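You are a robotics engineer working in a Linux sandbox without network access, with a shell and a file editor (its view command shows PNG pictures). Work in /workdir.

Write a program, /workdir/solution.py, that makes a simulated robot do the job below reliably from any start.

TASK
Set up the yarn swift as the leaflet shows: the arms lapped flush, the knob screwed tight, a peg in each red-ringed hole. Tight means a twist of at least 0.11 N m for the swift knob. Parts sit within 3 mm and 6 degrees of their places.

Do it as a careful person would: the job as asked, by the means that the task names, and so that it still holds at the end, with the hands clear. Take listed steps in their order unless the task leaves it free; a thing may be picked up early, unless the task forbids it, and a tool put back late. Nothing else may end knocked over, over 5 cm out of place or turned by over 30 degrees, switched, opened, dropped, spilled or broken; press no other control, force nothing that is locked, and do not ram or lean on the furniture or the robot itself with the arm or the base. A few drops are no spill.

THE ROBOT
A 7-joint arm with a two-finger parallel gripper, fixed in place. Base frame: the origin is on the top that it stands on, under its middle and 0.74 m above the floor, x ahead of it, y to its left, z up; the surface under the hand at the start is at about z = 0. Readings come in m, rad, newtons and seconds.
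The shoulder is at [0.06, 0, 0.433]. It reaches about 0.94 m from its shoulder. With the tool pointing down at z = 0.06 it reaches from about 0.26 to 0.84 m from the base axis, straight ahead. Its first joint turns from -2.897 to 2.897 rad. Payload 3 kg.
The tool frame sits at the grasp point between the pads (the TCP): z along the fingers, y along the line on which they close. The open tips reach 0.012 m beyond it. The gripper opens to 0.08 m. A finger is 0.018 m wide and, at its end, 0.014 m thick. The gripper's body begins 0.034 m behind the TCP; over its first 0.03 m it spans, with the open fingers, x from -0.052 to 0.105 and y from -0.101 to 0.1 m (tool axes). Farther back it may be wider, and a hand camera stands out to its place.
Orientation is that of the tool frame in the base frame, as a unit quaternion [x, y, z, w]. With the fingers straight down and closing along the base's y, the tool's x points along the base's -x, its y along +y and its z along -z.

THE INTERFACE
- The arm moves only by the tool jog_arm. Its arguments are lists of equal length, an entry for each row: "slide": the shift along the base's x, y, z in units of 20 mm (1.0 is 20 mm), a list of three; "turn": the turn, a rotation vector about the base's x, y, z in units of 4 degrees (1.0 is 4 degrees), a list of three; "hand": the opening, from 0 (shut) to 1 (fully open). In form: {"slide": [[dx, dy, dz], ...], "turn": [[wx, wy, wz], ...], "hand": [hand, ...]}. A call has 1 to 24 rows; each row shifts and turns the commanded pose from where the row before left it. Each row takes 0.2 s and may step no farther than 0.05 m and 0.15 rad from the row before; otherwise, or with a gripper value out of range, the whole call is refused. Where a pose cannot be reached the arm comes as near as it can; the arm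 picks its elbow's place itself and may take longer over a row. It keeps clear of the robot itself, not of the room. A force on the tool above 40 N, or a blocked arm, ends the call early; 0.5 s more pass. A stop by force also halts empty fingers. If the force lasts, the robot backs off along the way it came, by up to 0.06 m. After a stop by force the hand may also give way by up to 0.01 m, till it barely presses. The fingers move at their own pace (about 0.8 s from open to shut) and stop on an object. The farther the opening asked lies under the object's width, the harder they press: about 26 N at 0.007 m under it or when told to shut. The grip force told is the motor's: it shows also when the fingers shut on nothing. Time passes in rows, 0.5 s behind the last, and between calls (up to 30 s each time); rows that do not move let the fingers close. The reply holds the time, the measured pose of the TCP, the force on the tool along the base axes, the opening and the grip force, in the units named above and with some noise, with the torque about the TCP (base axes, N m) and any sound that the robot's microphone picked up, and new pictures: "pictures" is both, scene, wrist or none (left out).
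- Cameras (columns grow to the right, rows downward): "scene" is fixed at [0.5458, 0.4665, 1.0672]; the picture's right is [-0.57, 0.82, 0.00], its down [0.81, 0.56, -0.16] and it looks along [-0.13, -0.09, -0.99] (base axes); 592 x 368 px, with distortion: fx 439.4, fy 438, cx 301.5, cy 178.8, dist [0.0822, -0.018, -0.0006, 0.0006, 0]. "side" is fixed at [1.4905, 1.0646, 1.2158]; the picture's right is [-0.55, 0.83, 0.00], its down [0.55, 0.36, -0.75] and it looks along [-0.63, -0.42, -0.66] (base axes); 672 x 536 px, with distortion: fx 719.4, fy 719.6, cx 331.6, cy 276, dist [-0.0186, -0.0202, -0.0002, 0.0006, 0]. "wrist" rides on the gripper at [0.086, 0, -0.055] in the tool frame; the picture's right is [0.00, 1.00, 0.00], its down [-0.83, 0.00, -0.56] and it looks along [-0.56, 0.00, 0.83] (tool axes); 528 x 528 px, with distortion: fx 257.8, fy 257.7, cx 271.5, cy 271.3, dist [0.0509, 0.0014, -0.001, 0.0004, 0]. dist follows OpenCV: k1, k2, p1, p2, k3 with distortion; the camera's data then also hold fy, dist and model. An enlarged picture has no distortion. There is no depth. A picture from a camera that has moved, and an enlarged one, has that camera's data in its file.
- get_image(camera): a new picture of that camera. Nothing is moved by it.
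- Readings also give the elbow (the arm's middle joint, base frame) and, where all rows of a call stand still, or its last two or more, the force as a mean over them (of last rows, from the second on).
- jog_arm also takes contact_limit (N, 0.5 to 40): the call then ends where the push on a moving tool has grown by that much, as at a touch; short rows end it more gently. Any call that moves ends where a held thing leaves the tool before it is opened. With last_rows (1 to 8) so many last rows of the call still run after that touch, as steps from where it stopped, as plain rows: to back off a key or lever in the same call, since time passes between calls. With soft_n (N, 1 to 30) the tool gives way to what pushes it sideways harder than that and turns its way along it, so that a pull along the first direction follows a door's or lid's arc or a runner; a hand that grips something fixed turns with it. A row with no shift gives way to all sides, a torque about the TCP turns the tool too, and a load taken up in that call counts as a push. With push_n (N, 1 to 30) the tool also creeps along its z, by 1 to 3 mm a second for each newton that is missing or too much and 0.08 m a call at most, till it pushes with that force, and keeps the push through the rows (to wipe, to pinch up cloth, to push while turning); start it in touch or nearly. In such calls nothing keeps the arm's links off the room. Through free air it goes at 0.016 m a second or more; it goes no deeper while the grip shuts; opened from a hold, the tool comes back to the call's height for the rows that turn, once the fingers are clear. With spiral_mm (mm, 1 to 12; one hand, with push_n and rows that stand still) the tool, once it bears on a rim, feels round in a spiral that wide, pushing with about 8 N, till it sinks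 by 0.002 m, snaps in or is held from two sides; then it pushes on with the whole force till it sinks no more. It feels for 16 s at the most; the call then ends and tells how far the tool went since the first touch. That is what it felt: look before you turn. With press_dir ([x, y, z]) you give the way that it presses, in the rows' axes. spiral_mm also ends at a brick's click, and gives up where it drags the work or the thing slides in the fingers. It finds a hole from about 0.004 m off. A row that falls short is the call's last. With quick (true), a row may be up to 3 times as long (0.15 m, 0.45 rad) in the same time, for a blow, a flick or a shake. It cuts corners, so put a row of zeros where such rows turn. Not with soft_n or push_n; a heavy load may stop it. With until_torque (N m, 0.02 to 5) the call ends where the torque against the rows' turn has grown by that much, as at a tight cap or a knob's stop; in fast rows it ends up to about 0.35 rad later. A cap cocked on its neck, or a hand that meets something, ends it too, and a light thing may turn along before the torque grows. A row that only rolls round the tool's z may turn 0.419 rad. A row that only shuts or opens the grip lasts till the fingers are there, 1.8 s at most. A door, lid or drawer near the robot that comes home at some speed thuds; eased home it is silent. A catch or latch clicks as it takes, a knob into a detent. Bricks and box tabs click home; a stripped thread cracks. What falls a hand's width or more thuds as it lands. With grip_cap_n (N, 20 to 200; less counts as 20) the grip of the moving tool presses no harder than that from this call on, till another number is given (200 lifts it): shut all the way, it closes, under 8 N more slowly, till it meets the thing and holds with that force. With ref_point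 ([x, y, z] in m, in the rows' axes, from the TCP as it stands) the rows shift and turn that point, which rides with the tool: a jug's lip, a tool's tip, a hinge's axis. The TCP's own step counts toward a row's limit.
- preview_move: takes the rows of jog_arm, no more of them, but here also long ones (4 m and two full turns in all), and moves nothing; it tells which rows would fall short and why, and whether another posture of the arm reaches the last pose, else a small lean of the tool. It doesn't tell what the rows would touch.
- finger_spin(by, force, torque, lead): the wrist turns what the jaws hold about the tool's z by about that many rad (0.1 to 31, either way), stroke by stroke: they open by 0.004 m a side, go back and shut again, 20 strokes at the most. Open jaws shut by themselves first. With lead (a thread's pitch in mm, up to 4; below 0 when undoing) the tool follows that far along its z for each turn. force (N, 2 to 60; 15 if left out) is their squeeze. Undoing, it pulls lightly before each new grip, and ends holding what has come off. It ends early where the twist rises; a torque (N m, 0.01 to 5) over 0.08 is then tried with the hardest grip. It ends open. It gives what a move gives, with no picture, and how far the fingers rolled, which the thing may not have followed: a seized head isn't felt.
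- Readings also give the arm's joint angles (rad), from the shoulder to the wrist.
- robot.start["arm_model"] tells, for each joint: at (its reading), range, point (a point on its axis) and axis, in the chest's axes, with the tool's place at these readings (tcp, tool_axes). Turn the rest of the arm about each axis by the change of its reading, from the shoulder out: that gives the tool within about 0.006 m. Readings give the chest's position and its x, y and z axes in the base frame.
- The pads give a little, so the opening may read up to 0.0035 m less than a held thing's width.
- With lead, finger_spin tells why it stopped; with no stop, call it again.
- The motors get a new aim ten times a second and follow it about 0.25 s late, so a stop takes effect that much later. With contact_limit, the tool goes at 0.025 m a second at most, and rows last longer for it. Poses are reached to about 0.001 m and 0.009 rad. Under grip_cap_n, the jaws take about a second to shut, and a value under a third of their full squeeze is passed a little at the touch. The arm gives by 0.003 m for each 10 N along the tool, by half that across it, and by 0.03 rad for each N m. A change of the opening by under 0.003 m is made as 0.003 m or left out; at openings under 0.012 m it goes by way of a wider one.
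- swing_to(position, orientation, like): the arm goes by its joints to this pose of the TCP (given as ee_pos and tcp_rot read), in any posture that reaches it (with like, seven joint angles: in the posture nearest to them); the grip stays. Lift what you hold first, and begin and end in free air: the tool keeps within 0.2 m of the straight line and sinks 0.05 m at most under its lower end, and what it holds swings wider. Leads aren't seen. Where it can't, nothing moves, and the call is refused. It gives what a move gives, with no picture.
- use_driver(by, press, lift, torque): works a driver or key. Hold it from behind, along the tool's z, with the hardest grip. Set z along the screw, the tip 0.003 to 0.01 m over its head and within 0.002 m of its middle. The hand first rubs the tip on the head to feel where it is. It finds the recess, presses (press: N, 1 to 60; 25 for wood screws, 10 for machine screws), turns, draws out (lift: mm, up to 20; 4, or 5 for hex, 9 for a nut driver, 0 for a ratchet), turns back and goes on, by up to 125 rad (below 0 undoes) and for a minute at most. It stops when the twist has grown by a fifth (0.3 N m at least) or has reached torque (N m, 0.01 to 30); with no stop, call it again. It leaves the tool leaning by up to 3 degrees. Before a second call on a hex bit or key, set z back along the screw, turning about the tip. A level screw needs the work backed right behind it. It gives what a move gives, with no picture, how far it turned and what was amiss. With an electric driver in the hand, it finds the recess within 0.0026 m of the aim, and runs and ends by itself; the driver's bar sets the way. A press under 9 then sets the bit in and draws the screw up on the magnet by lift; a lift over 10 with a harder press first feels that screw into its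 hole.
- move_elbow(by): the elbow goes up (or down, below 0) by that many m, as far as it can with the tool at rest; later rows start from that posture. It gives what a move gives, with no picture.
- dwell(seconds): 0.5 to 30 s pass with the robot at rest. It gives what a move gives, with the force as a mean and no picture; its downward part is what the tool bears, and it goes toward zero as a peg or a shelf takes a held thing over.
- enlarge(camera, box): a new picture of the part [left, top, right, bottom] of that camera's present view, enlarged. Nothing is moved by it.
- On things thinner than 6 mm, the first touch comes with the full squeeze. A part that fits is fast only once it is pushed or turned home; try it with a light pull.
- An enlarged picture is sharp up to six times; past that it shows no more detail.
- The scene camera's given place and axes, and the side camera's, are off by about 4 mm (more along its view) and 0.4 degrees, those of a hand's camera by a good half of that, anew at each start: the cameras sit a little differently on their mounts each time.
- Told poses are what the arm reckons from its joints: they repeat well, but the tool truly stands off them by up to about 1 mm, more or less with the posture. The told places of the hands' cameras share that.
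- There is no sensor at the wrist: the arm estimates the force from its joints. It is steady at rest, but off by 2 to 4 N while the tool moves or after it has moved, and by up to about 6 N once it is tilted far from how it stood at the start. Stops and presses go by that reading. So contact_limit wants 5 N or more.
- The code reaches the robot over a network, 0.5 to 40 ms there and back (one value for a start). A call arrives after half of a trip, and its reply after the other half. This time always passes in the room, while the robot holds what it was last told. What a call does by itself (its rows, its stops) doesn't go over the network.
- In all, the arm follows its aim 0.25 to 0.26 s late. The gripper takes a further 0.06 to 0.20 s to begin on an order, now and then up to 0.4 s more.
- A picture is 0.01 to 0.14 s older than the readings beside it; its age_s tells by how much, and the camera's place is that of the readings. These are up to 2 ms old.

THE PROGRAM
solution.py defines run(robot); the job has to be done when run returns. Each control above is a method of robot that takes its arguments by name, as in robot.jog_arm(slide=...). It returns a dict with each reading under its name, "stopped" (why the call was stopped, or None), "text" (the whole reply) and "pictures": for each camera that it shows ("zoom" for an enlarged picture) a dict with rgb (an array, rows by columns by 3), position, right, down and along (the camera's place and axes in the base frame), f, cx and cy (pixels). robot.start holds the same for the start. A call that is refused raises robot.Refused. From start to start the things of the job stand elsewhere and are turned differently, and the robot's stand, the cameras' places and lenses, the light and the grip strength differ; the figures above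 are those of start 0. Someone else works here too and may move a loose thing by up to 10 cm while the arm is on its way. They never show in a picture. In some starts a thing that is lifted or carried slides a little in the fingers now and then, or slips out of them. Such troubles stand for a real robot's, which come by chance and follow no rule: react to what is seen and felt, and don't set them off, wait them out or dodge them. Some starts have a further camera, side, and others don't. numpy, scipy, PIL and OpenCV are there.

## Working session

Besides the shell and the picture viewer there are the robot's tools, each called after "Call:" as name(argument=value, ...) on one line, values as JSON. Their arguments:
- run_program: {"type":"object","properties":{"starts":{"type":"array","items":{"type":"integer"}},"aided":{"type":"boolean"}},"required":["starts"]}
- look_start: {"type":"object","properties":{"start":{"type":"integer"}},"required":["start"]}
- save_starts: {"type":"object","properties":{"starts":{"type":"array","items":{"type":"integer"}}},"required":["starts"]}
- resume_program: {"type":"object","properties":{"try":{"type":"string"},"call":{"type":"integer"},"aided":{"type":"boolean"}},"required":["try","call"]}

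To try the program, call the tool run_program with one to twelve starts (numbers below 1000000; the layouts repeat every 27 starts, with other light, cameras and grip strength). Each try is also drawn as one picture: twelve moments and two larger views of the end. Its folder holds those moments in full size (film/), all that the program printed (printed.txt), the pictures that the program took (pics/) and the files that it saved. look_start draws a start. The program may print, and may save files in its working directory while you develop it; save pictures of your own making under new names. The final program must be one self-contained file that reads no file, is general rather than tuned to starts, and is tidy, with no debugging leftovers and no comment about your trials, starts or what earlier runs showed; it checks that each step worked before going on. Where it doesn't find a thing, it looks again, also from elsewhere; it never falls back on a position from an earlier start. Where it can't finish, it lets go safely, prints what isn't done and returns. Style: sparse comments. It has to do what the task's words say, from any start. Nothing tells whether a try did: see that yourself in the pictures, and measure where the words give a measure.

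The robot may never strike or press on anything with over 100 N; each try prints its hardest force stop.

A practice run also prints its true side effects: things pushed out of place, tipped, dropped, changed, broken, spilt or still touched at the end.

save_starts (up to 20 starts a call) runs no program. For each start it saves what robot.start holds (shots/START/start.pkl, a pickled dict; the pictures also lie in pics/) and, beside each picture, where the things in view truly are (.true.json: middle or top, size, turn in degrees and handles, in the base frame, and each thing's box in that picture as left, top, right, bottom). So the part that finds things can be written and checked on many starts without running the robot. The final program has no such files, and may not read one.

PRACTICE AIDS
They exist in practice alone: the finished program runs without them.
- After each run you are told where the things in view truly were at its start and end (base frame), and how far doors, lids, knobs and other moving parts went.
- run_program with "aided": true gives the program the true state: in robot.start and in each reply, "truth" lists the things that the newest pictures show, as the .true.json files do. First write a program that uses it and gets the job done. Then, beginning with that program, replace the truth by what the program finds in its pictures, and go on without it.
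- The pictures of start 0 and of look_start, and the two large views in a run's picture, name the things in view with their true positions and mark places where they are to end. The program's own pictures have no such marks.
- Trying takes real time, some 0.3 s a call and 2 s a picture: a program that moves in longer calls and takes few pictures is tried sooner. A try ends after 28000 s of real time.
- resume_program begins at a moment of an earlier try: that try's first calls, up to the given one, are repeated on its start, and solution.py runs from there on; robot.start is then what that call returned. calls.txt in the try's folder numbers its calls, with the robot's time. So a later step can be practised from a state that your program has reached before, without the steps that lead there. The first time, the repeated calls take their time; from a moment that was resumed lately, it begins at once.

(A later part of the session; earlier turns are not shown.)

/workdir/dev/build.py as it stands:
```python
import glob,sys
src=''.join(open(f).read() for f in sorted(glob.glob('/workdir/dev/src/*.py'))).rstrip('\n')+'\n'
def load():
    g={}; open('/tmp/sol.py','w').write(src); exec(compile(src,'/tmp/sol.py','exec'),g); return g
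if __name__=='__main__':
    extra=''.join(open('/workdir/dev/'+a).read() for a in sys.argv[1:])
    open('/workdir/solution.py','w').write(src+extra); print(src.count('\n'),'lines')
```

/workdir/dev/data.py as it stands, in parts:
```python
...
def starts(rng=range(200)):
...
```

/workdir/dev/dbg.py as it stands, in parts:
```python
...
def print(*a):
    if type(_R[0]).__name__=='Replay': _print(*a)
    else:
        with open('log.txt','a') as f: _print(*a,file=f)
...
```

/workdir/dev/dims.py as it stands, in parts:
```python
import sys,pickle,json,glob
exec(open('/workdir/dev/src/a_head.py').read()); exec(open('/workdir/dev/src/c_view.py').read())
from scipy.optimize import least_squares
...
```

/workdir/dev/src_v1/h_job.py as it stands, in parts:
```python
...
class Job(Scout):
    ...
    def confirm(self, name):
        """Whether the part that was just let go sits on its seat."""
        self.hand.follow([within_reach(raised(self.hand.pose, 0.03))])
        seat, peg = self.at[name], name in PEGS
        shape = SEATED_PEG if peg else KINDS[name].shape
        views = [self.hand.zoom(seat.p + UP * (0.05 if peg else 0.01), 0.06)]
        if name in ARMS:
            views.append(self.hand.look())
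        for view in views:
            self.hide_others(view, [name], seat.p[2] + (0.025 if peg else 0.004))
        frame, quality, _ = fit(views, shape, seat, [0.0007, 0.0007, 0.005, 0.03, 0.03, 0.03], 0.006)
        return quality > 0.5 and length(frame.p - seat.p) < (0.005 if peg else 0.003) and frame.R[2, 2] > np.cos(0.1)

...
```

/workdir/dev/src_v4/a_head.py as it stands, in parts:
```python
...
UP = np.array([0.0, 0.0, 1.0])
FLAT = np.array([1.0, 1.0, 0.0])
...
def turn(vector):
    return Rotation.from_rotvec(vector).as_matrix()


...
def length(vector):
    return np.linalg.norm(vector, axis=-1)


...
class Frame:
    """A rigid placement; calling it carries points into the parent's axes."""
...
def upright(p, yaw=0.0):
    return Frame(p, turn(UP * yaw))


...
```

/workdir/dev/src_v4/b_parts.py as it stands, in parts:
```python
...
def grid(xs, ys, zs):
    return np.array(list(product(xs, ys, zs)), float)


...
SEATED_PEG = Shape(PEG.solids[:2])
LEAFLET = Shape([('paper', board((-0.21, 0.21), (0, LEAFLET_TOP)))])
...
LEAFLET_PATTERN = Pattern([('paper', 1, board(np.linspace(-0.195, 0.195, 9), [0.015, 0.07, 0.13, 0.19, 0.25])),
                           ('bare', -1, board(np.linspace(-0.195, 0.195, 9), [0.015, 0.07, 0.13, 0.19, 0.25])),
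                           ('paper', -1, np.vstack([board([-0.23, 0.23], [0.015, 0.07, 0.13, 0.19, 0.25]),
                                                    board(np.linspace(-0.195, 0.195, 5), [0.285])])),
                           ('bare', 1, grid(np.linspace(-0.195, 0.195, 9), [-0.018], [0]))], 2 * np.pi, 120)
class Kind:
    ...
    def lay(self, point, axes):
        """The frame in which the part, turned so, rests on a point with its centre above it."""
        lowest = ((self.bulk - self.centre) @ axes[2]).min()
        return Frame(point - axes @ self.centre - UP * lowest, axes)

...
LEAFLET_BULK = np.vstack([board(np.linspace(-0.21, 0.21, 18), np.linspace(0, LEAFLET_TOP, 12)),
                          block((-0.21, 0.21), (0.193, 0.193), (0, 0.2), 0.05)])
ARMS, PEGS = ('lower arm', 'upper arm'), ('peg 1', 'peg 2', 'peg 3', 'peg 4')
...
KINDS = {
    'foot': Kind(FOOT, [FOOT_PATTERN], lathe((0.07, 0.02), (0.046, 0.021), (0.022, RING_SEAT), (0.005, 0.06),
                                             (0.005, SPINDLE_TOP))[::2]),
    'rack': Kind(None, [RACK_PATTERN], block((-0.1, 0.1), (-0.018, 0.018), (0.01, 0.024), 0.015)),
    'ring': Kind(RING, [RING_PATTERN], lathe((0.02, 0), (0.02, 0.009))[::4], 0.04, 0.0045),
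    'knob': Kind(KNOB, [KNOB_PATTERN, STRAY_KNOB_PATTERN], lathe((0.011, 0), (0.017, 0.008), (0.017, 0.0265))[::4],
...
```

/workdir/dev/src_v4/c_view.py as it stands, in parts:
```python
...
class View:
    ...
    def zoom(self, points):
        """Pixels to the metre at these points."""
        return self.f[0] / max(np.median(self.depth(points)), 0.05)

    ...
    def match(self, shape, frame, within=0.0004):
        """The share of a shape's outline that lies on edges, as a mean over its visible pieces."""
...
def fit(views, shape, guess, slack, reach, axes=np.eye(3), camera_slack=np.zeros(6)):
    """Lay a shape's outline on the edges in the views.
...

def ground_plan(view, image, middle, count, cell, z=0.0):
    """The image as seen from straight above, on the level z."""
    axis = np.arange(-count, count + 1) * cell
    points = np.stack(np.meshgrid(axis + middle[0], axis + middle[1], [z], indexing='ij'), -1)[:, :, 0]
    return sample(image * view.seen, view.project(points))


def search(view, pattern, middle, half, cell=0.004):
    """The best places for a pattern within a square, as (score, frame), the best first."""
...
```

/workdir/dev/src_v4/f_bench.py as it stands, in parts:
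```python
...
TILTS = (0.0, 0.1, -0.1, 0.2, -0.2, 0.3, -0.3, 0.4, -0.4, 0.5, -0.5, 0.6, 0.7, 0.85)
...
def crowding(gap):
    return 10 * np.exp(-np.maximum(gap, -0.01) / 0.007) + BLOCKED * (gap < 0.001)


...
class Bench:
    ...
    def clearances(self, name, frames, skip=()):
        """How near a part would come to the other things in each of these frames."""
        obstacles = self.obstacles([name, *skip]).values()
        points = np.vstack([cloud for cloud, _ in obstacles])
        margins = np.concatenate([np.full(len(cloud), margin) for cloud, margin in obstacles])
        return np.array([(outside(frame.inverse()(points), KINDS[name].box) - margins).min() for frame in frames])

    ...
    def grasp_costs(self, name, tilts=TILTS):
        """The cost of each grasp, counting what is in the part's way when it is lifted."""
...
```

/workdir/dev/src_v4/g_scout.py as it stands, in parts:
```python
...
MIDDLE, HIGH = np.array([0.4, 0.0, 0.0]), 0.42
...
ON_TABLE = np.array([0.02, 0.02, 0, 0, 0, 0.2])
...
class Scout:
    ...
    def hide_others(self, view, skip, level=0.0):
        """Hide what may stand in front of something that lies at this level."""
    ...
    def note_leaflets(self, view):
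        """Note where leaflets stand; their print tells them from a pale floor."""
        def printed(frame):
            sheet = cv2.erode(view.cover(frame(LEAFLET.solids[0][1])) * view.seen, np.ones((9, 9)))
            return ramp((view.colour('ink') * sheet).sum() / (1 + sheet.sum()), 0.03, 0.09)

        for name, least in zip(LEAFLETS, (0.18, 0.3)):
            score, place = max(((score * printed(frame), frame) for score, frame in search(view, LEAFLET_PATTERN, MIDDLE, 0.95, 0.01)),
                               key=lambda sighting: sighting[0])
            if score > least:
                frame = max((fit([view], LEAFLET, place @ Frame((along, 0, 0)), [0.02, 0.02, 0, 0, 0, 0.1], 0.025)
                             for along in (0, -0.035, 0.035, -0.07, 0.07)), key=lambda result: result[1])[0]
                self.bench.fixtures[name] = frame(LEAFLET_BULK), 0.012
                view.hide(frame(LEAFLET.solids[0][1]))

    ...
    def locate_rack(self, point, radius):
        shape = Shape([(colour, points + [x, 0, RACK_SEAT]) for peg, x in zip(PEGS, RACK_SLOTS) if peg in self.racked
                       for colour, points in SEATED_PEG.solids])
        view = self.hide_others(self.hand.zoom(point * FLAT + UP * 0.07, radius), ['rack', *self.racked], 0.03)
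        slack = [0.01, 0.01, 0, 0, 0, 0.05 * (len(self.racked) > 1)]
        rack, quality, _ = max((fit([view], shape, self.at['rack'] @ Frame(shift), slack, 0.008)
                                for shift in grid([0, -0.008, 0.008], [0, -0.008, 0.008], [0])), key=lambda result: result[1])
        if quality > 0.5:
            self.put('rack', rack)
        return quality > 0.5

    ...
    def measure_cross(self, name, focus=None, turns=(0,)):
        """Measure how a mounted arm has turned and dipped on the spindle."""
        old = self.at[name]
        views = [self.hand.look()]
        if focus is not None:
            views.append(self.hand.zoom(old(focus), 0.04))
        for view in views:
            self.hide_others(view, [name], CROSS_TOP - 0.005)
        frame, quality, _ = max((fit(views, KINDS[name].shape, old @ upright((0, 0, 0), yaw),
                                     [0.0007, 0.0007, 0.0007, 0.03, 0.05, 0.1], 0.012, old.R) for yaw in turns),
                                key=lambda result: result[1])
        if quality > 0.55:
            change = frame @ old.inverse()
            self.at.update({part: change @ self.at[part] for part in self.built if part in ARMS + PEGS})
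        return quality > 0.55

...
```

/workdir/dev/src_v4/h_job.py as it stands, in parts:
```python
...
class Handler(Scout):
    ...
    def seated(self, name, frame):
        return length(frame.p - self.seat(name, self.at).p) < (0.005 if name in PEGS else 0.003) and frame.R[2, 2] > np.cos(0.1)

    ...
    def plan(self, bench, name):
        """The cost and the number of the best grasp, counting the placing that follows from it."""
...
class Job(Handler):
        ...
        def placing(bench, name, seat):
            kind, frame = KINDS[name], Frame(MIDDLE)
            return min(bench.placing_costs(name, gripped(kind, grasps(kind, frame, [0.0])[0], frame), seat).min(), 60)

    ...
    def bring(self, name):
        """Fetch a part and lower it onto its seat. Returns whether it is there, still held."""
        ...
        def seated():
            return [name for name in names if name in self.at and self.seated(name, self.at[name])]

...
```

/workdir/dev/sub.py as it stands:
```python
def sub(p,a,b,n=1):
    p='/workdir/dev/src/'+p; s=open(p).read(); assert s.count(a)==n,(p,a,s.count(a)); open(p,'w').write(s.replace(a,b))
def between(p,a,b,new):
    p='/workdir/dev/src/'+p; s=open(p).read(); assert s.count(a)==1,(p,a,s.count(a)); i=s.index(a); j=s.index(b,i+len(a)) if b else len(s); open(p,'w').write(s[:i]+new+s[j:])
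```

```bash
cd /workdir/dev; head -5 src/e_hand.py | cat -A | cut -c1-80; tail -3 src/d_body.py | cat -A | cut -c1-60; python3 - <<'E'
import glob
src=''.join(open(f).read() for f in sorted(glob.glob('src/*.py')))
for i,l in enumerate(src.splitlines()):
    if len(l)>128: print(i+1,len(l),l)
E
```

```text
$
$
def camera_of(picture):$
    axes = np.transpose([picture['right'], picture['down'], picture['along']])$
    return Frame(picture['position'], Rotation.from_matrix(axes).as_matrix())$
                (elbow - 0.05 * axes[:, 3], elbow + 0.05 * a
                (shoulder, points[:, 2], 0.08), (shoulder - 
$
198 140         return [self.lay(place.p + UP * level, turn(UP * yaw) @ place.R @ turn(tip)) for level, yaw, tip in product((0, 0.021), yaws, tips)]
216 129     **dict.fromkeys(PEGS, Kind(PEG, [STRAY_PEG_PATTERN, STANDING_PEG_PATTERN], PEG_BULK, 0.016, 0.064, (np.pi / 2, -np.pi / 2))),
867 130             gaps = self.clearances(name, [Frame(lift) @ frame for lift in lifts], ['stand'] + ['foot'] * bool(frame.p[2] > 0.035))
1002 135             score, place = max(((score * printed(frame), frame) for score, frame in search(view, LEAFLET_PATTERN, MIDDLE, 0.95, 0.01)),
1015 129         top = cv2.fillConvexPoly(0 * table, cv2.convexHull(cv2.findNonZero(np.uint8(patches == 1 + np.argmax(sizes[1:, 4])))), 1)
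1107 130         leaning = max((fit(views, kind.shape, frame, [0.01] * 3 + [0.15] * 3, 0.006)[0] for frame in guesses + levels), key=score)
1179 140         frame, quality, _ = max((fit([view], kind.shape, guess, ON_TABLE, reach) for reach in (0.004, 0.015)), key=lambda result: result[1])
1190 138         close = self.hide_others(self.hand.zoom(rough(KINDS[name].centre) + UP * 0.005, 0.03), [name], rough.p[2] + 0.009 * rough.R[2, 2])
1196 133             frame = max((fit([wide, close], shape, start, [0.005, 0.002, 0, 0, 0, 0.02], 0.002, guess.R)[0] for start in starts[:2]),
1305 145                     best = min(best, (effort(bench, angle) + totals.min() + 10 * abs(angle), angle, np.argmin(totals)), key=lambda plan: plan[0])
1484 130             self.at[name] = Frame((self.hand.pose - start)[:3] * FLAT - 0.01 * hooked * shift[:3] / length(shift)) @ self.at[name]
1579 146                 total += 3 * placing(bench, arm, bench.at[arm]) + crowding(bench.clearances(arm, [bench.at[arm]], ['foot', 'ring', *ARMS])[0] / 3)
1657 136         frame, quality, _ = fit(views, SEATED_PEG if peg else KINDS[name].shape, seat, [0.0007, 0.0007, 0.005, 0.03, 0.03, 0.03], 0.006)
1667 132         if not seated() and self.bring(self.holding or min(names, key=lambda name: self.bench.grasp_costs(name, TILTS[::3]).min())):
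```

```bash
cd /workdir/dev; cat > p.py <<'E'
from sub import *
import re
p='/workdir/dev/src/d_body.py'; s=open(p).read(); open(p,'w').write(s.rstrip('\n')+'\n')
sub('b_parts.py','''        return [self.lay(place.p + UP * level, turn(UP * yaw) @ place.R @ turn(tip)) for level, yaw, tip in product((0, 0.021), yaws, tips)]
''','''        return [self.lay(place.p + UP * level, turn(UP * yaw) @ place.R @ turn(tip))
                for level, yaw, tip in product((0, 0.021), yaws, tips)]
''')
sub('b_parts.py','''PEG_BULK, 0.016, 0.064, (np.pi / 2, -np.pi / 2))),
''','''PEG_BULK,
                               0.016, 0.064, (np.pi / 2, -np.pi / 2))),
''')
sub('c_view.py','''def ground_plan(''','''def best_fit(fits):
    return max(fits, key=lambda result: result[1])


def ground_plan(''')
sub('f_bench.py','''            gaps = self.clearances(name, [Frame(lift) @ frame for lift in lifts], ['stand'] + ['foot'] * bool(frame.p[2] > 0.035))
''','''            gaps = self.clearances(name, [Frame(lift) @ frame for lift in lifts],
                                   ['stand'] + ['foot'] * bool(frame.p[2] > 0.035))
''')
between('g_scout.py','''            score, place = max(((score * printed''','''                self.bench.fixtures[name] = frame(LEAFLET_BULK)''','''            places = search(view, LEAFLET_PATTERN, MIDDLE, 0.95, 0.01)
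            score, place = max(((score * printed(frame), frame) for score, frame in places), key=lambda sighting: sighting[0])
            if score > least:
                frame = best_fit(fit([view], LEAFLET, place @ Frame((along, 0, 0)), [0.02, 0.02, 0, 0, 0, 0.1], 0.025)
                                 for along in (0, -0.035, 0.035, -0.07, 0.07))[0]
''')
sub('g_scout.py','''        top = cv2.fillConvexPoly(0 * table, cv2.convexHull(cv2.findNonZero(np.uint8(patches == 1 + np.argmax(sizes[1:, 4])))), 1)
''','''        largest = np.uint8(patches == 1 + np.argmax(sizes[1:, 4]))
        top = cv2.fillConvexPoly(0 * table, cv2.convexHull(cv2.findNonZero(largest)), 1)
''')
sub('g_scout.py','''        leaning = max((fit(views, kind.shape, frame, [0.01] * 3 + [0.15] * 3, 0.006)[0] for frame in guesses + levels), key=score)
''','''        leaning = max((fit(views, kind.shape, frame, [0.01] * 3 + [0.15] * 3, 0.006)[0] for frame in guesses + levels),
                      key=score)
''')
sub('g_scout.py','''max((fit([view], kind.shape, guess, ON_TABLE, reach) for reach in (0.004, 0.015)), key=lambda result: result[1])''',
 '''best_fit(fit([view], kind.shape, guess, ON_TABLE, reach) for reach in (0.004, 0.015))''')
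sub('g_scout.py','''        close = self.hide_others(self.hand.zoom(rough(KINDS[name].centre) + UP * 0.005, 0.03), [name], rough.p[2] + 0.009 * rough.R[2, 2])
''','''        close = self.hand.zoom(rough(KINDS[name].centre) + UP * 0.005, 0.03)
        self.hide_others(close, [name], rough.p[2] + 0.009 * rough.R[2, 2])
''')
sub('g_scout.py','''            frame = max((fit([wide, close], shape, start, [0.005, 0.002, 0, 0, 0, 0.02], 0.002, guess.R)[0] for start in starts[:2]),
                        key=lambda frame: close.match(hub, frame))
''','''            frame = max((fit([wide, close], shape, start, [0.005, 0.002, 0, 0, 0, 0.02], 0.002, guess.R)[0]
                         for start in starts[:2]), key=lambda frame: close.match(hub, frame))
''')
sub('g_scout.py','''max((fit([view], shape, self.at['rack'] @ Frame(shift), slack, 0.008)
                                for shift in grid([0, -0.008, 0.008], [0, -0.008, 0.008], [0])), key=lambda result: result[1])''',
'''best_fit(fit([view], shape, self.at['rack'] @ Frame(shift), slack, 0.008)
                                    for shift in grid([0, -0.008, 0.008], [0, -0.008, 0.008], [0]))''')
sub('g_scout.py','''max((fit(views, KINDS[name].shape, old @ upright((0, 0, 0), yaw),
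                                     [0.0007, 0.0007, 0.0007, 0.03, 0.05, 0.1], 0.012, old.R) for yaw in turns),
                                key=lambda result: result[1])''','''best_fit(fit(views, KINDS[name].shape, old @ upright((0, 0, 0), yaw),
                                         [0.0007, 0.0007, 0.0007, 0.03, 0.05, 0.1], 0.012, old.R) for yaw in turns)''')
sub('g_scout.py','''                    best = min(best, (effort(bench, angle) + totals.min() + 10 * abs(angle), angle, np.argmin(totals)), key=lambda plan: plan[0])
''','''                    total = effort(bench, angle) + totals.min() + 10 * abs(angle)
                    best = min(best, (total, angle, np.argmin(totals)), key=lambda plan: plan[0])
''')
sub('h_job.py','''            self.at[name] = Frame((self.hand.pose - start)[:3] * FLAT - 0.01 * hooked * shift[:3] / length(shift)) @ self.at[name]
''','''            moved = (self.hand.pose - start)[:3] * FLAT - 0.01 * hooked * shift[:3] / length(shift)
            self.at[name] = Frame(moved) @ self.at[name]
''')
sub('h_job.py','''                total += 3 * placing(bench, arm, bench.at[arm]) + crowding(bench.clearances(arm, [bench.at[arm]], ['foot', 'ring', *ARMS])[0] / 3)
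''','''                gap = bench.clearances(arm, [bench.at[arm]], ['foot', 'ring', *ARMS])[0]
                total += 3 * placing(bench, arm, bench.at[arm]) + crowding(gap / 3)
''')
sub('h_job.py','''        frame, quality, _ = fit(views, SEATED_PEG if peg else KINDS[name].shape, seat, [0.0007, 0.0007, 0.005, 0.03, 0.03, 0.03], 0.006)
''','''        shape = SEATED_PEG if peg else KINDS[name].shape
        frame, quality, _ = fit(views, shape, seat, [0.0007, 0.0007, 0.005, 0.03, 0.03, 0.03], 0.006)
''')
sub('h_job.py','''        if not seated() and self.bring(self.holding or min(names, key=lambda name: self.bench.grasp_costs(name, TILTS[::3]).min())):
''','''        def easiest():
            return min(names, key=lambda name: self.bench.grasp_costs(name, TILTS[::3]).min())

        if not seated() and self.bring(self.holding or easiest()):
''')
E
python3 p.py && python3 q.py | tail -5; python3 - <<'E'
import glob
src=''.join(open(f).read() for f in sorted(glob.glob('/workdir/dev/src/*.py')))
import re
for m in re.finditer(r'\n+# -----',src): print(repr(m.group(0)), src[m.end():m.end()+90].split('\n')[0][-20:])
E
```

```text
blue 8
bluish 2
128 0
[]
[]
'\n\n\n# -----' ----------- geometry
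'\n\n\n# -----' ------------ the kit
'\n\n# -----' ----------- pictures
'\n\n\n# -----' --- the robot's body
'\n\n\n# -----' ----------- planning
'\n\n\n# -----' ----- finding things
'\n\n\n# -----' ----------- handling
'\n\n\n# -----' ------------ the job
```

```bash
cd /workdir/dev; sed -i '1i\\' src/c_view.py; head -4 src/c_view.py | cat -A | cut -c1-50; python3 build.py; python3 -c "
import ast;ast.parse(open('/workdir/solution.py').read())"; tail -12 /workdir/solution.py; grep -n -B3 -A1 -- '--- pictures' /workdir/solution.py
```

```text
$
$
# ------------------------------------------------
$
1766 lines
            self.hand.rise()
            self.hover(self.hand.pose[:3], 0.35)


def run(robot):
    job = Job(robot)
    try:
        job.work()
    except (Trouble, robot.Refused) as trouble:
        missing = [name for name in (*SEATS, *PEGS) if name not in job.built]
        print(f'Not done: {trouble}. Not fitted: {", ".join(missing)}.')
    job.stand_down()
219-}
220-
221-
222:# ---------------------------------------------------------------- pictures
223-
```

Call:
run_program(starts=[200,201,202,203,204,205,206,207,208,209,210,211])

```text
start 200: the program ran to its end; ended at 648 s after 354 calls; force stops 0; side effects: none; picture: runs/047_start200/film.png
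truly, at the start (base frame, m): swift foot middle [0.364, -0.175, 0.041], turned 112.0 degrees; thrust ring middle [0.67, 0.014, 0.005], turned 3.0 degrees; swift arm middle [0.144, -0.276, 0.009], turned -38.0 degrees; swift arm middle [0.255, -0.273, 0.009], turned 133.0 degrees; yarn peg middle [0.631, 0.136, 0.057], turned 45.0 degrees; yarn peg middle [0.663, 0.168, 0.057], turned 45.0 degrees; yarn peg middle [0.695, 0.2, 0.057], turned 45.0 degrees; yarn peg middle [0.726, 0.232, 0.057], turned 45.0 degrees; swift knob middle [0.816, 0.115, 0.014], turned 17.0 degrees
truly, at the end (base frame, m): swift foot middle [0.364, -0.175, 0.041], turned 111.0 degrees; thrust ring middle [0.364, -0.174, 0.045], turned 3.0 degrees; swift arm middle [0.363, -0.174, 0.058], turned -46.0 degrees; swift arm middle [0.364, -0.174, 0.058], turned -136.0 degrees; yarn peg middle [0.461, -0.275, 0.1], turned -39.0 degrees; yarn peg middle [0.266, -0.074, 0.1], turned 173.0 degrees; yarn peg middle [0.464, -0.077, 0.1], turned 39.0 degrees; yarn peg middle [0.263, -0.272, 0.1], turned 49.0 degrees; swift knob middle [0.364, -0.175, 0.082], turned 10.0 degrees

start 201: the program ran to its end; ended at 640 s after 339 calls; force stops 0; side effects: none; picture: runs/047_start201/film.png
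truly, at the start (base frame, m): swift foot middle [0.597, -0.101, 0.041], turned 39.0 degrees; thrust ring middle [0.472, 0.121, 0.005], turned 31.0 degrees; swift arm middle [0.387, -0.144, 0.009], turned 112.0 degrees; swift arm middle [0.227, -0.277, 0.009], turned 149.0 degrees; yarn peg middle [0.631, 0.136, 0.057], turned 45.0 degrees; yarn peg middle [0.663, 0.168, 0.057], turned 45.0 degrees; yarn peg middle [0.695, 0.2, 0.057], turned 45.0 degrees; yarn peg middle [0.726, 0.232, 0.057], turned 45.0 degrees; swift knob middle [0.776, 0.096, 0.014], turned -151.0 degrees
truly, at the end (base frame, m): swift foot middle [0.596, -0.101, 0.041], turned 39.0 degrees; thrust ring middle [0.597, -0.101, 0.045], turned 21.0 degrees; swift arm middle [0.596, -0.102, 0.058], turned 120.0 degrees; swift arm middle [0.596, -0.101, 0.058], turned -150.0 degrees; yarn peg middle [0.665, -0.224, 0.1], turned 125.0 degrees; yarn peg middle [0.527, 0.02, 0.1], turned 115.0 degrees; yarn peg middle [0.718, -0.032, 0.1], turned 25.0 degrees; yarn peg middle [0.474, -0.17, 0.1], turned 44.0 degrees; swift knob middle [0.596, -0.101, 0.082], turned -149.0 degrees

start 202: the program ran to its end; ended at 669 s after 363 calls; force stops 0; side effects: none; picture: runs/047_start202/film.png
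truly, at the start (base frame, m): swift foot middle [0.439, -0.394, 0.041], turned 131.0 degrees; thrust ring middle [0.282, -0.1, 0.005], turned -110.0 degrees; swift arm middle [0.38, -0.657, 0.009], turned -16.0 degrees; swift arm middle [0.273, -0.797, 0.009], turned -176.0 degrees; yarn peg middle [0.35, -0.257, 0.057], turned 90.0 degrees; yarn peg middle [0.35, -0.212, 0.057], turned 90.0 degrees; yarn peg middle [0.35, -0.167, 0.057], turned 90.0 degrees; yarn peg middle [0.35, -0.122, 0.057], turned 90.0 degrees; swift knob middle [0.469, -0.091, 0.014], turned -160.0 degrees; leaflet middle [0.054, -0.455, 0.133], turned 90.0 degrees
truly, at the end (base frame, m): swift foot middle [0.438, -0.394, 0.041], turned 129.0 degrees; thrust ring middle [0.439, -0.394, 0.045], turned -101.0 degrees; swift arm middle [0.438, -0.393, 0.058], turned -105.0 degrees; swift arm middle [0.438, -0.393, 0.058], turned 165.0 degrees; yarn peg middle [0.401, -0.528, 0.1], turned 75.0 degrees; yarn peg middle [0.475, -0.258, 0.1], turned 75.0 degrees; yarn peg middle [0.573, -0.429, 0.1], turned 165.0 degrees; yarn peg middle [0.303, -0.357, 0.1], turned 89.0 degrees; swift knob middle [0.438, -0.394, 0.082], turned -170.0 degrees; leaflet middle [0.054, -0.455, 0.133], turned 90.0 degrees

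start 203: the program ran to its end; ended at 638 s after 349 calls; force stops 0; side effects: none; picture: runs/047_start203/film.png
truly, at the start (base frame, m): swift foot middle [0.268, 0.365, 0.041], turned -158.0 degrees; thrust ring middle [0.409, 0.386, 0.005], turned 68.0 degrees; swift arm middle [0.297, 0.171, 0.009], turned -171.0 degrees; swift arm middle [0.317, 0.042, 0.009], turned -174.0 degrees; yarn peg middle [0.3, 0.593, 0.057], turned 90.0 degrees; yarn peg middle [0.3, 0.638, 0.057], turned 90.0 degrees; yarn peg middle [0.3, 0.683, 0.057], turned 90.0 degrees; yarn peg middle [0.3, 0.728, 0.057], turned 90.0 degrees; swift knob middle [0.411, 0.654, 0.014], turned -90.0 degrees; leaflet middle [0.033, 0.456, 0.133], turned 89.0 degrees
truly, at the end (base frame, m): swift foot middle [0.268, 0.364, 0.041], turned -159.0 degrees; thrust ring middle [0.267, 0.364, 0.045], turned 82.0 degrees; swift arm middle [0.268, 0.364, 0.058], turned -135.0 degrees; swift arm middle [0.268, 0.364, 0.058], turned 135.0 degrees; yarn peg middle [0.168, 0.265, 0.1], turned -134.0 degrees; yarn peg middle [0.367, 0.462, 0.1], turned 45.0 degrees; yarn peg middle [0.366, 0.264, 0.1], turned 136.0 degrees; yarn peg middle [0.169, 0.463, 0.1], turned 94.0 degrees; swift knob middle [0.268, 0.364, 0.082], turned -95.0 degrees; leaflet middle [0.033, 0.456, 0.133], turned 89.0 degrees

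start 204: the program ran to its end; ended at 694 s after 373 calls; force stops 0; side effects: none; picture: runs/047_start204/film.png
truly, at the start (base frame, m): swift foot middle [0.392, 0.361, 0.041], turned -127.0 degrees; thrust ring middle [0.242, 0.419, 0.005], turned 38.0 degrees; swift arm middle [0.644, 0.345, 0.009], turned 109.0 degrees; swift arm middle [0.803, 0.275, 0.009], turned -77.0 degrees; yarn peg middle [0.207, 0.3, 0.057], turned -180.0 degrees; yarn peg middle [0.162, 0.3, 0.057], turned -180.0 degrees; yarn peg middle [0.117, 0.3, 0.057], turned -180.0 degrees; yarn peg middle [0.072, 0.3, 0.057], turned -180.0 degrees; swift knob middle [0.112, 0.382, 0.014], turned -92.0 degrees; lantern cane middle [-0.12, 0.455, 0.047], turned -180.0 degrees; lantern cane middle [-0.12, 0.417, 0.047], turned -180.0 degrees; lantern cane middle [-0.12, 0.379, 0.047], turned -180.0 degrees; lantern cane middle [-0.12, 0.341, 0.047], turned -180.0 degrees; lantern cane middle [-0.12, 0.303, 0.047], turned -180.0 degrees; lantern cane middle [-0.12, 0.265, 0.047], turned -180.0 degrees
truly, at the end (base frame, m): swift foot middle [0.392, 0.361, 0.041], turned -127.0 degrees; thrust ring middle [0.392, 0.361, 0.045], turned 38.0 degrees; swift arm middle [0.392, 0.361, 0.058], turned 53.0 degrees; swift arm middle [0.392, 0.361, 0.058], turned -37.0 degrees; yarn peg middle [0.307, 0.25, 0.1], turned -126.0 degrees; yarn peg middle [0.477, 0.473, 0.1], turned -157.0 degrees; yarn peg middle [0.503, 0.276, 0.1], turned 102.0 degrees; yarn peg middle [0.28, 0.446, 0.1], turned -146.0 degrees; swift knob middle [0.392, 0.361, 0.082], turned -127.0 degrees

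start 205: the program ran to its end; ended at 704 s after 378 calls; force stops 0; side effects: none; picture: runs/047_start205/film.png
truly, at the start (base frame, m): swift foot middle [0.538, -0.082, 0.041], turned -157.0 degrees; thrust ring middle [0.51, 0.091, 0.005], turned 142.0 degrees; swift arm middle [0.739, -0.226, 0.009], turned -152.0 degrees; swift arm middle [0.774, -0.386, 0.009], turned -129.0 degrees; yarn peg middle [0.43, 0.065, 0.057], turned 135.0 degrees; yarn peg middle [0.398, 0.097, 0.057], turned 135.0 degrees; yarn peg middle [0.366, 0.129, 0.057], turned 135.0 degrees; yarn peg middle [0.334, 0.161, 0.057], turned 135.0 degrees; swift knob middle [0.371, -0.014, 0.014], turned 42.0 degrees; lantern cane middle [0.308, 0.407, 0.047], turned 135.0 degrees; lantern cane middle [0.281, 0.38, 0.047], turned 135.0 degrees; lantern cane middle [0.254, 0.353, 0.047], turned 135.0 degrees; lantern cane middle [0.227, 0.326, 0.047], turned 135.0 degrees; lantern cane middle [0.2, 0.299, 0.047], turned 135.0 degrees; lantern cane middle [0.173, 0.272, 0.047], turned 135.0 degrees
truly, at the end (base frame, m): swift foot middle [0.537, -0.082, 0.041], turned -158.0 degrees; thrust ring middle [0.538, -0.082, 0.045], turned 120.0 degrees; swift arm middle [0.537, -0.082, 0.058], turned -173.0 degrees; swift arm middle [0.537, -0.082, 0.058], turned -83.0 degrees; yarn peg middle [0.398, -0.098, 0.1], turned -179.0 degrees; yarn peg middle [0.677, -0.064, 0.1], turned -168.0 degrees; yarn peg middle [0.554, -0.221, 0.1], turned 91.0 degrees; yarn peg middle [0.52, 0.057, 0.1], turned 132.0 degrees; swift knob middle [0.537, -0.082, 0.082], turned 50.0 degrees

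start 206: the program ran to its end; ended at 682 s after 382 calls; force stops 0; side effects: none; picture: runs/047_start206/film.png
truly, at the start (base frame, m): 
truly, at the end (base frame, m): swift foot middle [0.631, -0.003, 0.041], turned -139.0 degrees; thrust ring middle [0.631, -0.003, 0.045], turned 125.0 degrees; swift arm middle [0.631, -0.003, 0.058], turned -158.0 degrees; swift arm middle [0.631, -0.003, 0.058], turned -68.0 degrees; yarn peg middle [0.501, -0.056, 0.1], turned 28.0 degrees; yarn peg middle [0.76, 0.05, 0.1], turned 28.0 degrees; yarn peg middle [0.684, -0.132, 0.1], turned 107.0 degrees; yarn peg middle [0.577, 0.127, 0.1], turned 138.0 degrees; swift knob middle [0.631, -0.003, 0.082], turned -154.0 degrees

start 207: the program ran to its end; ended at 701 s after 374 calls; force stops 0; side effects: none; picture: runs/047_start207/film.png
truly, at the start (base frame, m): swift foot middle [0.443, 0.384, 0.041], turned -130.0 degrees; thrust ring middle [0.39, 0.194, 0.005], turned -73.0 degrees; swift arm middle [0.675, 0.342, 0.009], turned -73.0 degrees; swift arm middle [0.816, 0.262, 0.009], turned -86.0 degrees; yarn peg middle [0.207, 0.3, 0.057], turned 180.0 degrees; yarn peg middle [0.162, 0.3, 0.057], turned 180.0 degrees; yarn peg middle [0.117, 0.3, 0.057], turned 180.0 degrees; yarn peg middle [0.072, 0.3, 0.057], turned 180.0 degrees; swift knob middle [0.259, 0.391, 0.014], turned 79.0 degrees; leaflet middle [0.436, -0.001, 0.133], turned 171.0 degrees
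truly, at the end (base frame, m): swift foot middle [0.443, 0.383, 0.041], turned -130.0 degrees; thrust ring middle [0.443, 0.383, 0.045], turned -82.0 degrees; swift arm middle [0.444, 0.384, 0.058], turned -127.0 degrees; swift arm middle [0.444, 0.383, 0.058], turned -38.0 degrees; yarn peg middle [0.359, 0.272, 0.1], turned -128.0 degrees; yarn peg middle [0.529, 0.495, 0.1], turned -158.0 degrees; yarn peg middle [0.555, 0.298, 0.1], turned 101.0 degrees; yarn peg middle [0.333, 0.469, 0.1], turned -146.0 degrees; swift knob middle [0.443, 0.383, 0.082], turned 75.0 degrees

start 208: the program ran to its end; ended at 761 s after 411 calls; force stops 0; side effects: none; picture: runs/047_start208/film.png
truly, at the start (base frame, m): swift foot middle [0.704, -0.095, 0.041], turned 127.0 degrees; thrust ring middle [0.606, 0.046, 0.005], turned -9.0 degrees; swift arm middle [0.695, -0.307, 0.009], turned -139.0 degrees; swift arm middle [0.822, -0.325, 0.009], turned -135.0 degrees; yarn peg middle [0.43, 0.065, 0.057], turned 135.0 degrees; yarn peg middle [0.398, 0.097, 0.057], turned 135.0 degrees; yarn peg middle [0.366, 0.129, 0.057], turned 135.0 degrees; yarn peg middle [0.334, 0.161, 0.057], turned 135.0 degrees; swift knob middle [0.489, -0.019, 0.014], turned 172.0 degrees; lantern cane middle [0.308, 0.407, 0.047], turned 135.0 degrees; lantern cane middle [0.281, 0.38, 0.047], turned 135.0 degrees; lantern cane middle [0.254, 0.353, 0.047], turned 135.0 degrees; lantern cane middle [0.227, 0.326, 0.047], turned 135.0 degrees; lantern cane middle [0.2, 0.299, 0.047], turned 135.0 degrees; lantern cane middle [0.173, 0.272, 0.047], turned 135.0 degrees
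truly, at the end (base frame, m): swift foot middle [0.704, -0.097, 0.041], turned 122.0 degrees; thrust ring middle [0.704, -0.097, 0.045], turned -24.0 degrees; swift arm middle [0.703, -0.096, 0.058], turned -160.0 degrees; swift arm middle [0.703, -0.097, 0.058], turned -70.0 degrees; yarn peg middle [0.571, -0.144, 0.1], turned -167.0 degrees; yarn peg middle [0.835, -0.049, 0.1], turned 36.0 degrees; yarn peg middle [0.751, -0.228, 0.1], turned 104.0 degrees; yarn peg middle [0.656, 0.035, 0.1], turned 135.0 degrees; swift knob middle [0.704, -0.097, 0.082], turned 159.0 degrees

start 209: the program ran to its end; ended at 666 s after 386 calls; force stops 0; side effects: none; picture: runs/047_start209/film.png
truly, at the start (base frame, m): swift foot middle [0.488, 0.227, 0.041], turned -176.0 degrees; thrust ring middle [0.497, 0.414, 0.005], turned -175.0 degrees; swift arm middle [0.298, 0.307, 0.009], turned 80.0 degrees; swift arm middle [0.316, -0.024, 0.009], turned -158.0 degrees; yarn peg middle [0.35, 0.543, 0.057], turned 90.0 degrees; yarn peg middle [0.35, 0.588, 0.057], turned 90.0 degrees; yarn peg middle [0.35, 0.633, 0.057], turned 90.0 degrees; yarn peg middle [0.35, 0.678, 0.057], turned 90.0 degrees; swift knob middle [0.473, 0.69, 0.014], turned -160.0 degrees; leaflet middle [0.089, 0.377, 0.133], turned 103.0 degrees
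truly, at the end (base frame, m): swift foot middle [0.488, 0.227, 0.041], turned -176.0 degrees; thrust ring middle [0.489, 0.227, 0.045], turned -175.0 degrees; swift arm middle [0.489, 0.226, 0.058], turned 157.0 degrees; swift arm middle [0.489, 0.226, 0.058], turned -113.0 degrees; yarn peg middle [0.618, 0.172, 0.1], turned 158.0 degrees; yarn peg middle [0.36, 0.28, 0.1], turned 158.0 degrees; yarn peg middle [0.542, 0.356, 0.1], turned 67.0 degrees; yarn peg middle [0.435, 0.097, 0.1], turned 85.0 degrees; swift knob middle [0.488, 0.227, 0.082], turned 179.0 degrees

start 210: the program ran to its end; ended at 649 s after 353 calls; force stops 0; side effects: none; picture: runs/047_start210/film.png
truly, at the start (base frame, m): swift foot middle [0.469, -0.064, 0.041], turned -78.0 degrees; thrust ring middle [0.385, 0.188, 0.005], turned 23.0 degrees; swift arm middle [0.654, -0.19, 0.009], turned 33.0 degrees; swift arm middle [0.747, -0.37, 0.009], turned -141.0 degrees; yarn peg middle [0.359, 0.065, 0.057], turned 135.0 degrees; yarn peg middle [0.327, 0.097, 0.057], turned 135.0 degrees; yarn peg middle [0.295, 0.129, 0.057], turned 135.0 degrees; yarn peg middle [0.263, 0.161, 0.057], turned 135.0 degrees; swift knob middle [0.273, -0.031, 0.014], turned -99.0 degrees; lantern cane middle [0.21, 0.38, 0.047], turned 135.0 degrees; lantern cane middle [0.183, 0.353, 0.047], turned 135.0 degrees; lantern cane middle [0.237, 0.407, 0.047], turned 135.0 degrees; lantern cane middle [0.156, 0.326, 0.047], turned 135.0 degrees; lantern cane middle [0.129, 0.299, 0.047], turned 135.0 degrees; lantern cane middle [0.103, 0.272, 0.047], turned 135.0 degrees
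truly, at the end (base frame, m): swift foot middle [0.469, -0.064, 0.041], turned -79.0 degrees; thrust ring middle [0.47, -0.065, 0.045], turned -17.0 degrees; swift arm middle [0.469, -0.064, 0.058], turned 7.0 degrees; swift arm middle [0.469, -0.064, 0.058], turned -83.0 degrees; yarn peg middle [0.33, -0.081, 0.1], turned -167.0 degrees; yarn peg middle [0.608, -0.046, 0.1], turned -178.0 degrees; yarn peg middle [0.487, -0.203, 0.1], turned 82.0 degrees; yarn peg middle [0.452, 0.075, 0.1], turned 52.0 degrees; swift knob middle [0.469, -0.064, 0.082], turned -92.0 degrees

start 211: the program ran to its end; ended at 678 s after 380 calls; force stops 0; side effects: none; picture: runs/047_start211/film.png
truly, at the start (base frame, m): swift foot middle [0.333, 0.249, 0.041], turned 135.0 degrees; thrust ring middle [0.502, 0.28, 0.005], turned 70.0 degrees; swift arm middle [0.652, 0.311, 0.009], turned -112.0 degrees; swift arm middle [0.787, 0.279, 0.009], turned -89.0 degrees; yarn peg middle [0.207, 0.3, 0.057], turned 180.0 degrees; yarn peg middle [0.162, 0.3, 0.057], turned 180.0 degrees; yarn peg middle [0.117, 0.3, 0.057], turned 180.0 degrees; yarn peg middle [0.072, 0.3, 0.057], turned 180.0 degrees; swift knob middle [0.383, 0.4, 0.014], turned -58.0 degrees; lantern cane middle [-0.12, 0.455, 0.047], turned 180.0 degrees
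truly, at the end (base frame, m): swift foot middle [0.333, 0.249, 0.041], turned 135.0 degrees; thrust ring middle [0.333, 0.249, 0.045], turned 61.0 degrees; swift arm middle [0.333, 0.249, 0.058], turned -136.0 degrees; swift arm middle [0.333, 0.249, 0.058], turned -46.0 degrees; yarn peg middle [0.232, 0.152, 0.1], turned -146.0 degrees; yarn peg middle [0.434, 0.346, 0.1], turned -167.0 degrees; yarn peg middle [0.43, 0.148, 0.1], turned 92.0 degrees; yarn peg middle [0.235, 0.349, 0.1], turned -117.0 degrees; swift knob middle [0.333, 0.249, 0.082], turned -74.0 degrees
```

```bash
cd /workdir/runs; ls 047_start200; for d in 047_start2*; do echo "== $d: $(cat $d/printed.txt | head -5)"; grep -i -n "finger_spin" $d/calls.txt | cut -c1-260; done; head -5 047_start200/calls.txt | cut -c1-250
```

```text
calls.txt
film
film.png
pics
printed.txt
solution.py
== 047_start200: 
200:200 344.7 s finger_spin
201:201 407.8 s finger_spin
202:202 432.4 s finger_spin
== 047_start201: 
195:195 347.6 s finger_spin
196:196 410.7 s finger_spin
197:197 435.8 s finger_spin
== 047_start202: 
220:220 379.7 s finger_spin
221:221 442.8 s finger_spin
222:222 467.8 s finger_spin
== 047_start203: 
201:201 342.2 s finger_spin
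202:202 403.4 s finger_spin
203:203 427.4 s finger_spin
== 047_start204: 
225:225 395.8 s finger_spin
226:226 459.2 s finger_spin
227:227 482.3 s finger_spin
== 047_start205: 
230:230 391.1 s finger_spin
231:231 456.7 s finger_spin
232:232 495.1 s finger_spin
== 047_start206: 
235:235 393.2 s finger_spin
236:236 454.0 s finger_spin
237:237 474.9 s finger_spin
== 047_start207: 
224:224 391.3 s finger_spin
225:225 454.2 s finger_spin
226:226 489.9 s finger_spin
== 047_start208: 
256:256 432.9 s finger_spin
257:257 495.7 s finger_spin
258:258 533.1 s finger_spin
== 047_start209: 
235:235 371.9 s finger_spin
236:236 435.5 s finger_spin
237:237 459.3 s finger_spin
== 047_start210: 
207:207 348.9 s finger_spin
208:208 414.7 s finger_spin
209:209 441.1 s finger_spin
== 047_start211: 
232:232 386.4 s finger_spin
233:233 448.6 s finger_spin
234:234 471.6 s finger_spin
1 2.0 s jog_arm
2 2.0 s get_image
3 3.4 s jog_arm
4 4.4 s swing_to
5 5.5 s swing_to
```

View /workdir/runs/047_start208/film.png

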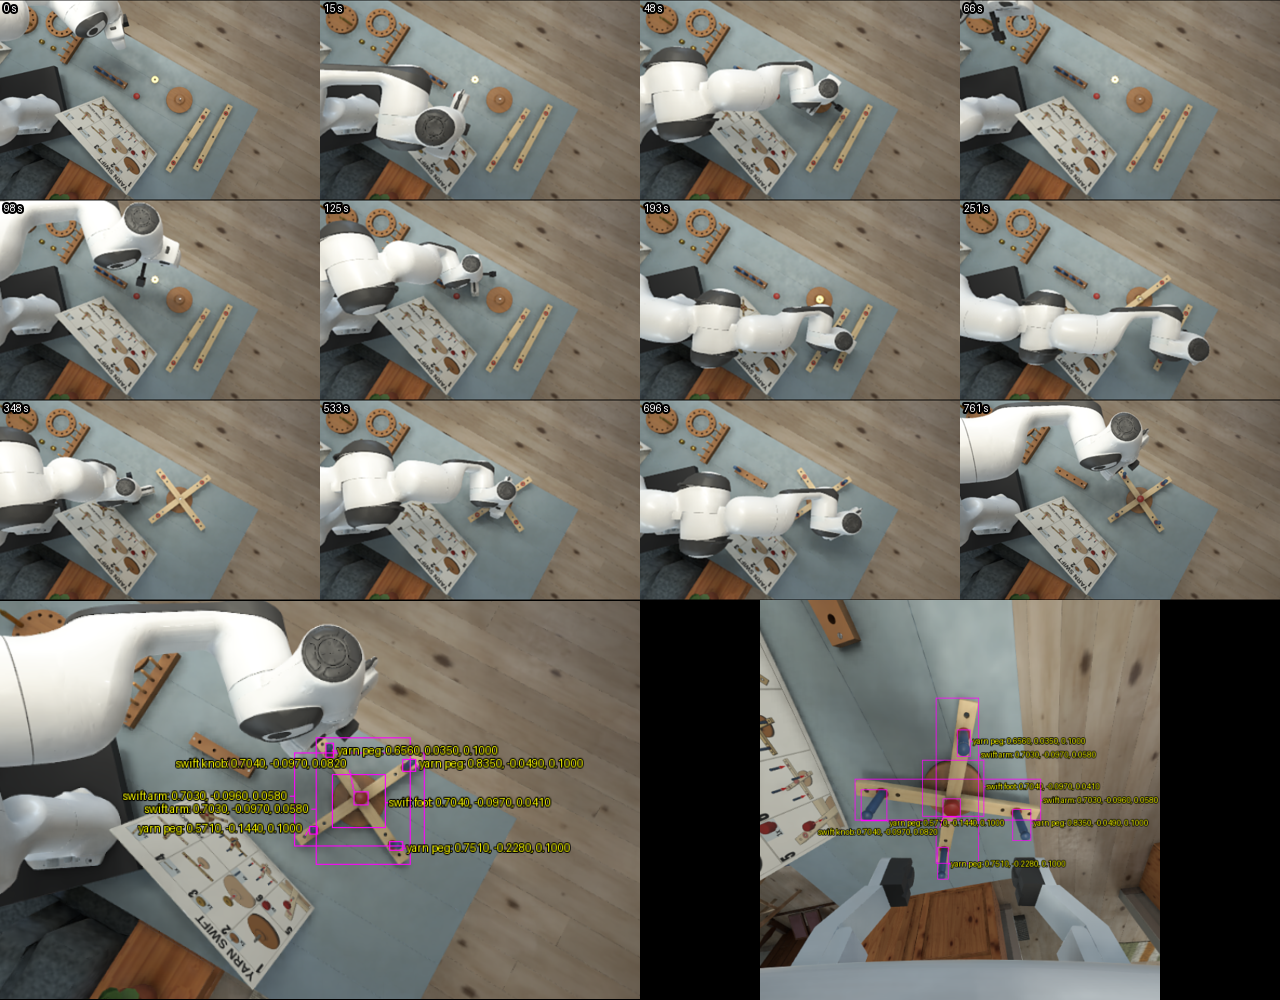

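```bash
cd /workdir/runs; md5sum ../solution.py 047_start200/solution.py; grep -h -i "torque asked" 046_start1{36,37,38}/log.txt | cut -c1-400 | head; cat ../dev/mkres.py
```

```text
bba515563733845b9cbc7de6ec52ace2  ../solution.py
bba515563733845b9cbc7de6ec52ace2  047_start200/solution.py
   #226 t466.9 finger_spin [0.5629, 0.0682, 0.0877] F [-2.4, 0.3, -0.7] op 0.0507 the twist at the wrist rose to the torque asked for [] 1.518 
   #340 t687.5 finger_spin [0.6451, 0.0454, 0.0885] F [-0.1, 1.3, 1.3] op 0.0505 the twist at the wrist rose to the torque asked for [] 1.937 
   #190 t417.6 finger_spin [0.4844, 0.0234, 0.0875] F [1.2, -1.0, -0.8] op 0.0517 the twist at the wrist rose to the torque asked for [] 5.445 
"""mkres.py RUN N CODE : debug solution that resumes RUN after call N with the job's state, and runs CODE (j = job)"""
import sys,pickle,base64,zlib,build,snap,numpy as np
run,n,code=sys.argv[1],int(sys.argv[2]),sys.argv[3]
j=snap.snap(run,n); S=dict(snap.state(run,n)); S['fix']=j.bench.fixtures; st=dict(S['start']); st['pictures']={'wrist':dict(st['pictures']['wrist'],rgb=[0]*len(st['pictures']['wrist']['rgb']))}; S['start']=st
blob=base64.b64encode(zlib.compress(pickle.dumps(S))).decode()
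open('/workdir/solution.py','w').write(build.src+open('dbg.py').read()+f'''
def _run(robot):
    import base64,zlib
    S=_pk.loads(zlib.decompress(base64.b64decode("{blob}"))); now=robot.start; robot.start=S['start']; robot.n={n}; robot.truth=S['truth']
    j=Job(robot); j.at.update({{k:Frame(*f) for k,f in S['at'].items()}}); j.bench.fixtures.update(S['fix']); j.held=S['held'] and Frame(*S['held'])
    vars(j).update(S['plain']); vars(j.hand).update(S['hand']); j.hand.state,j.hand.wrist_shift=S['state'],Frame(*S['shift']); h=j.hand
    exec({code!r},dict(globals(),j=j,h=h,robot=robot))
''')
```

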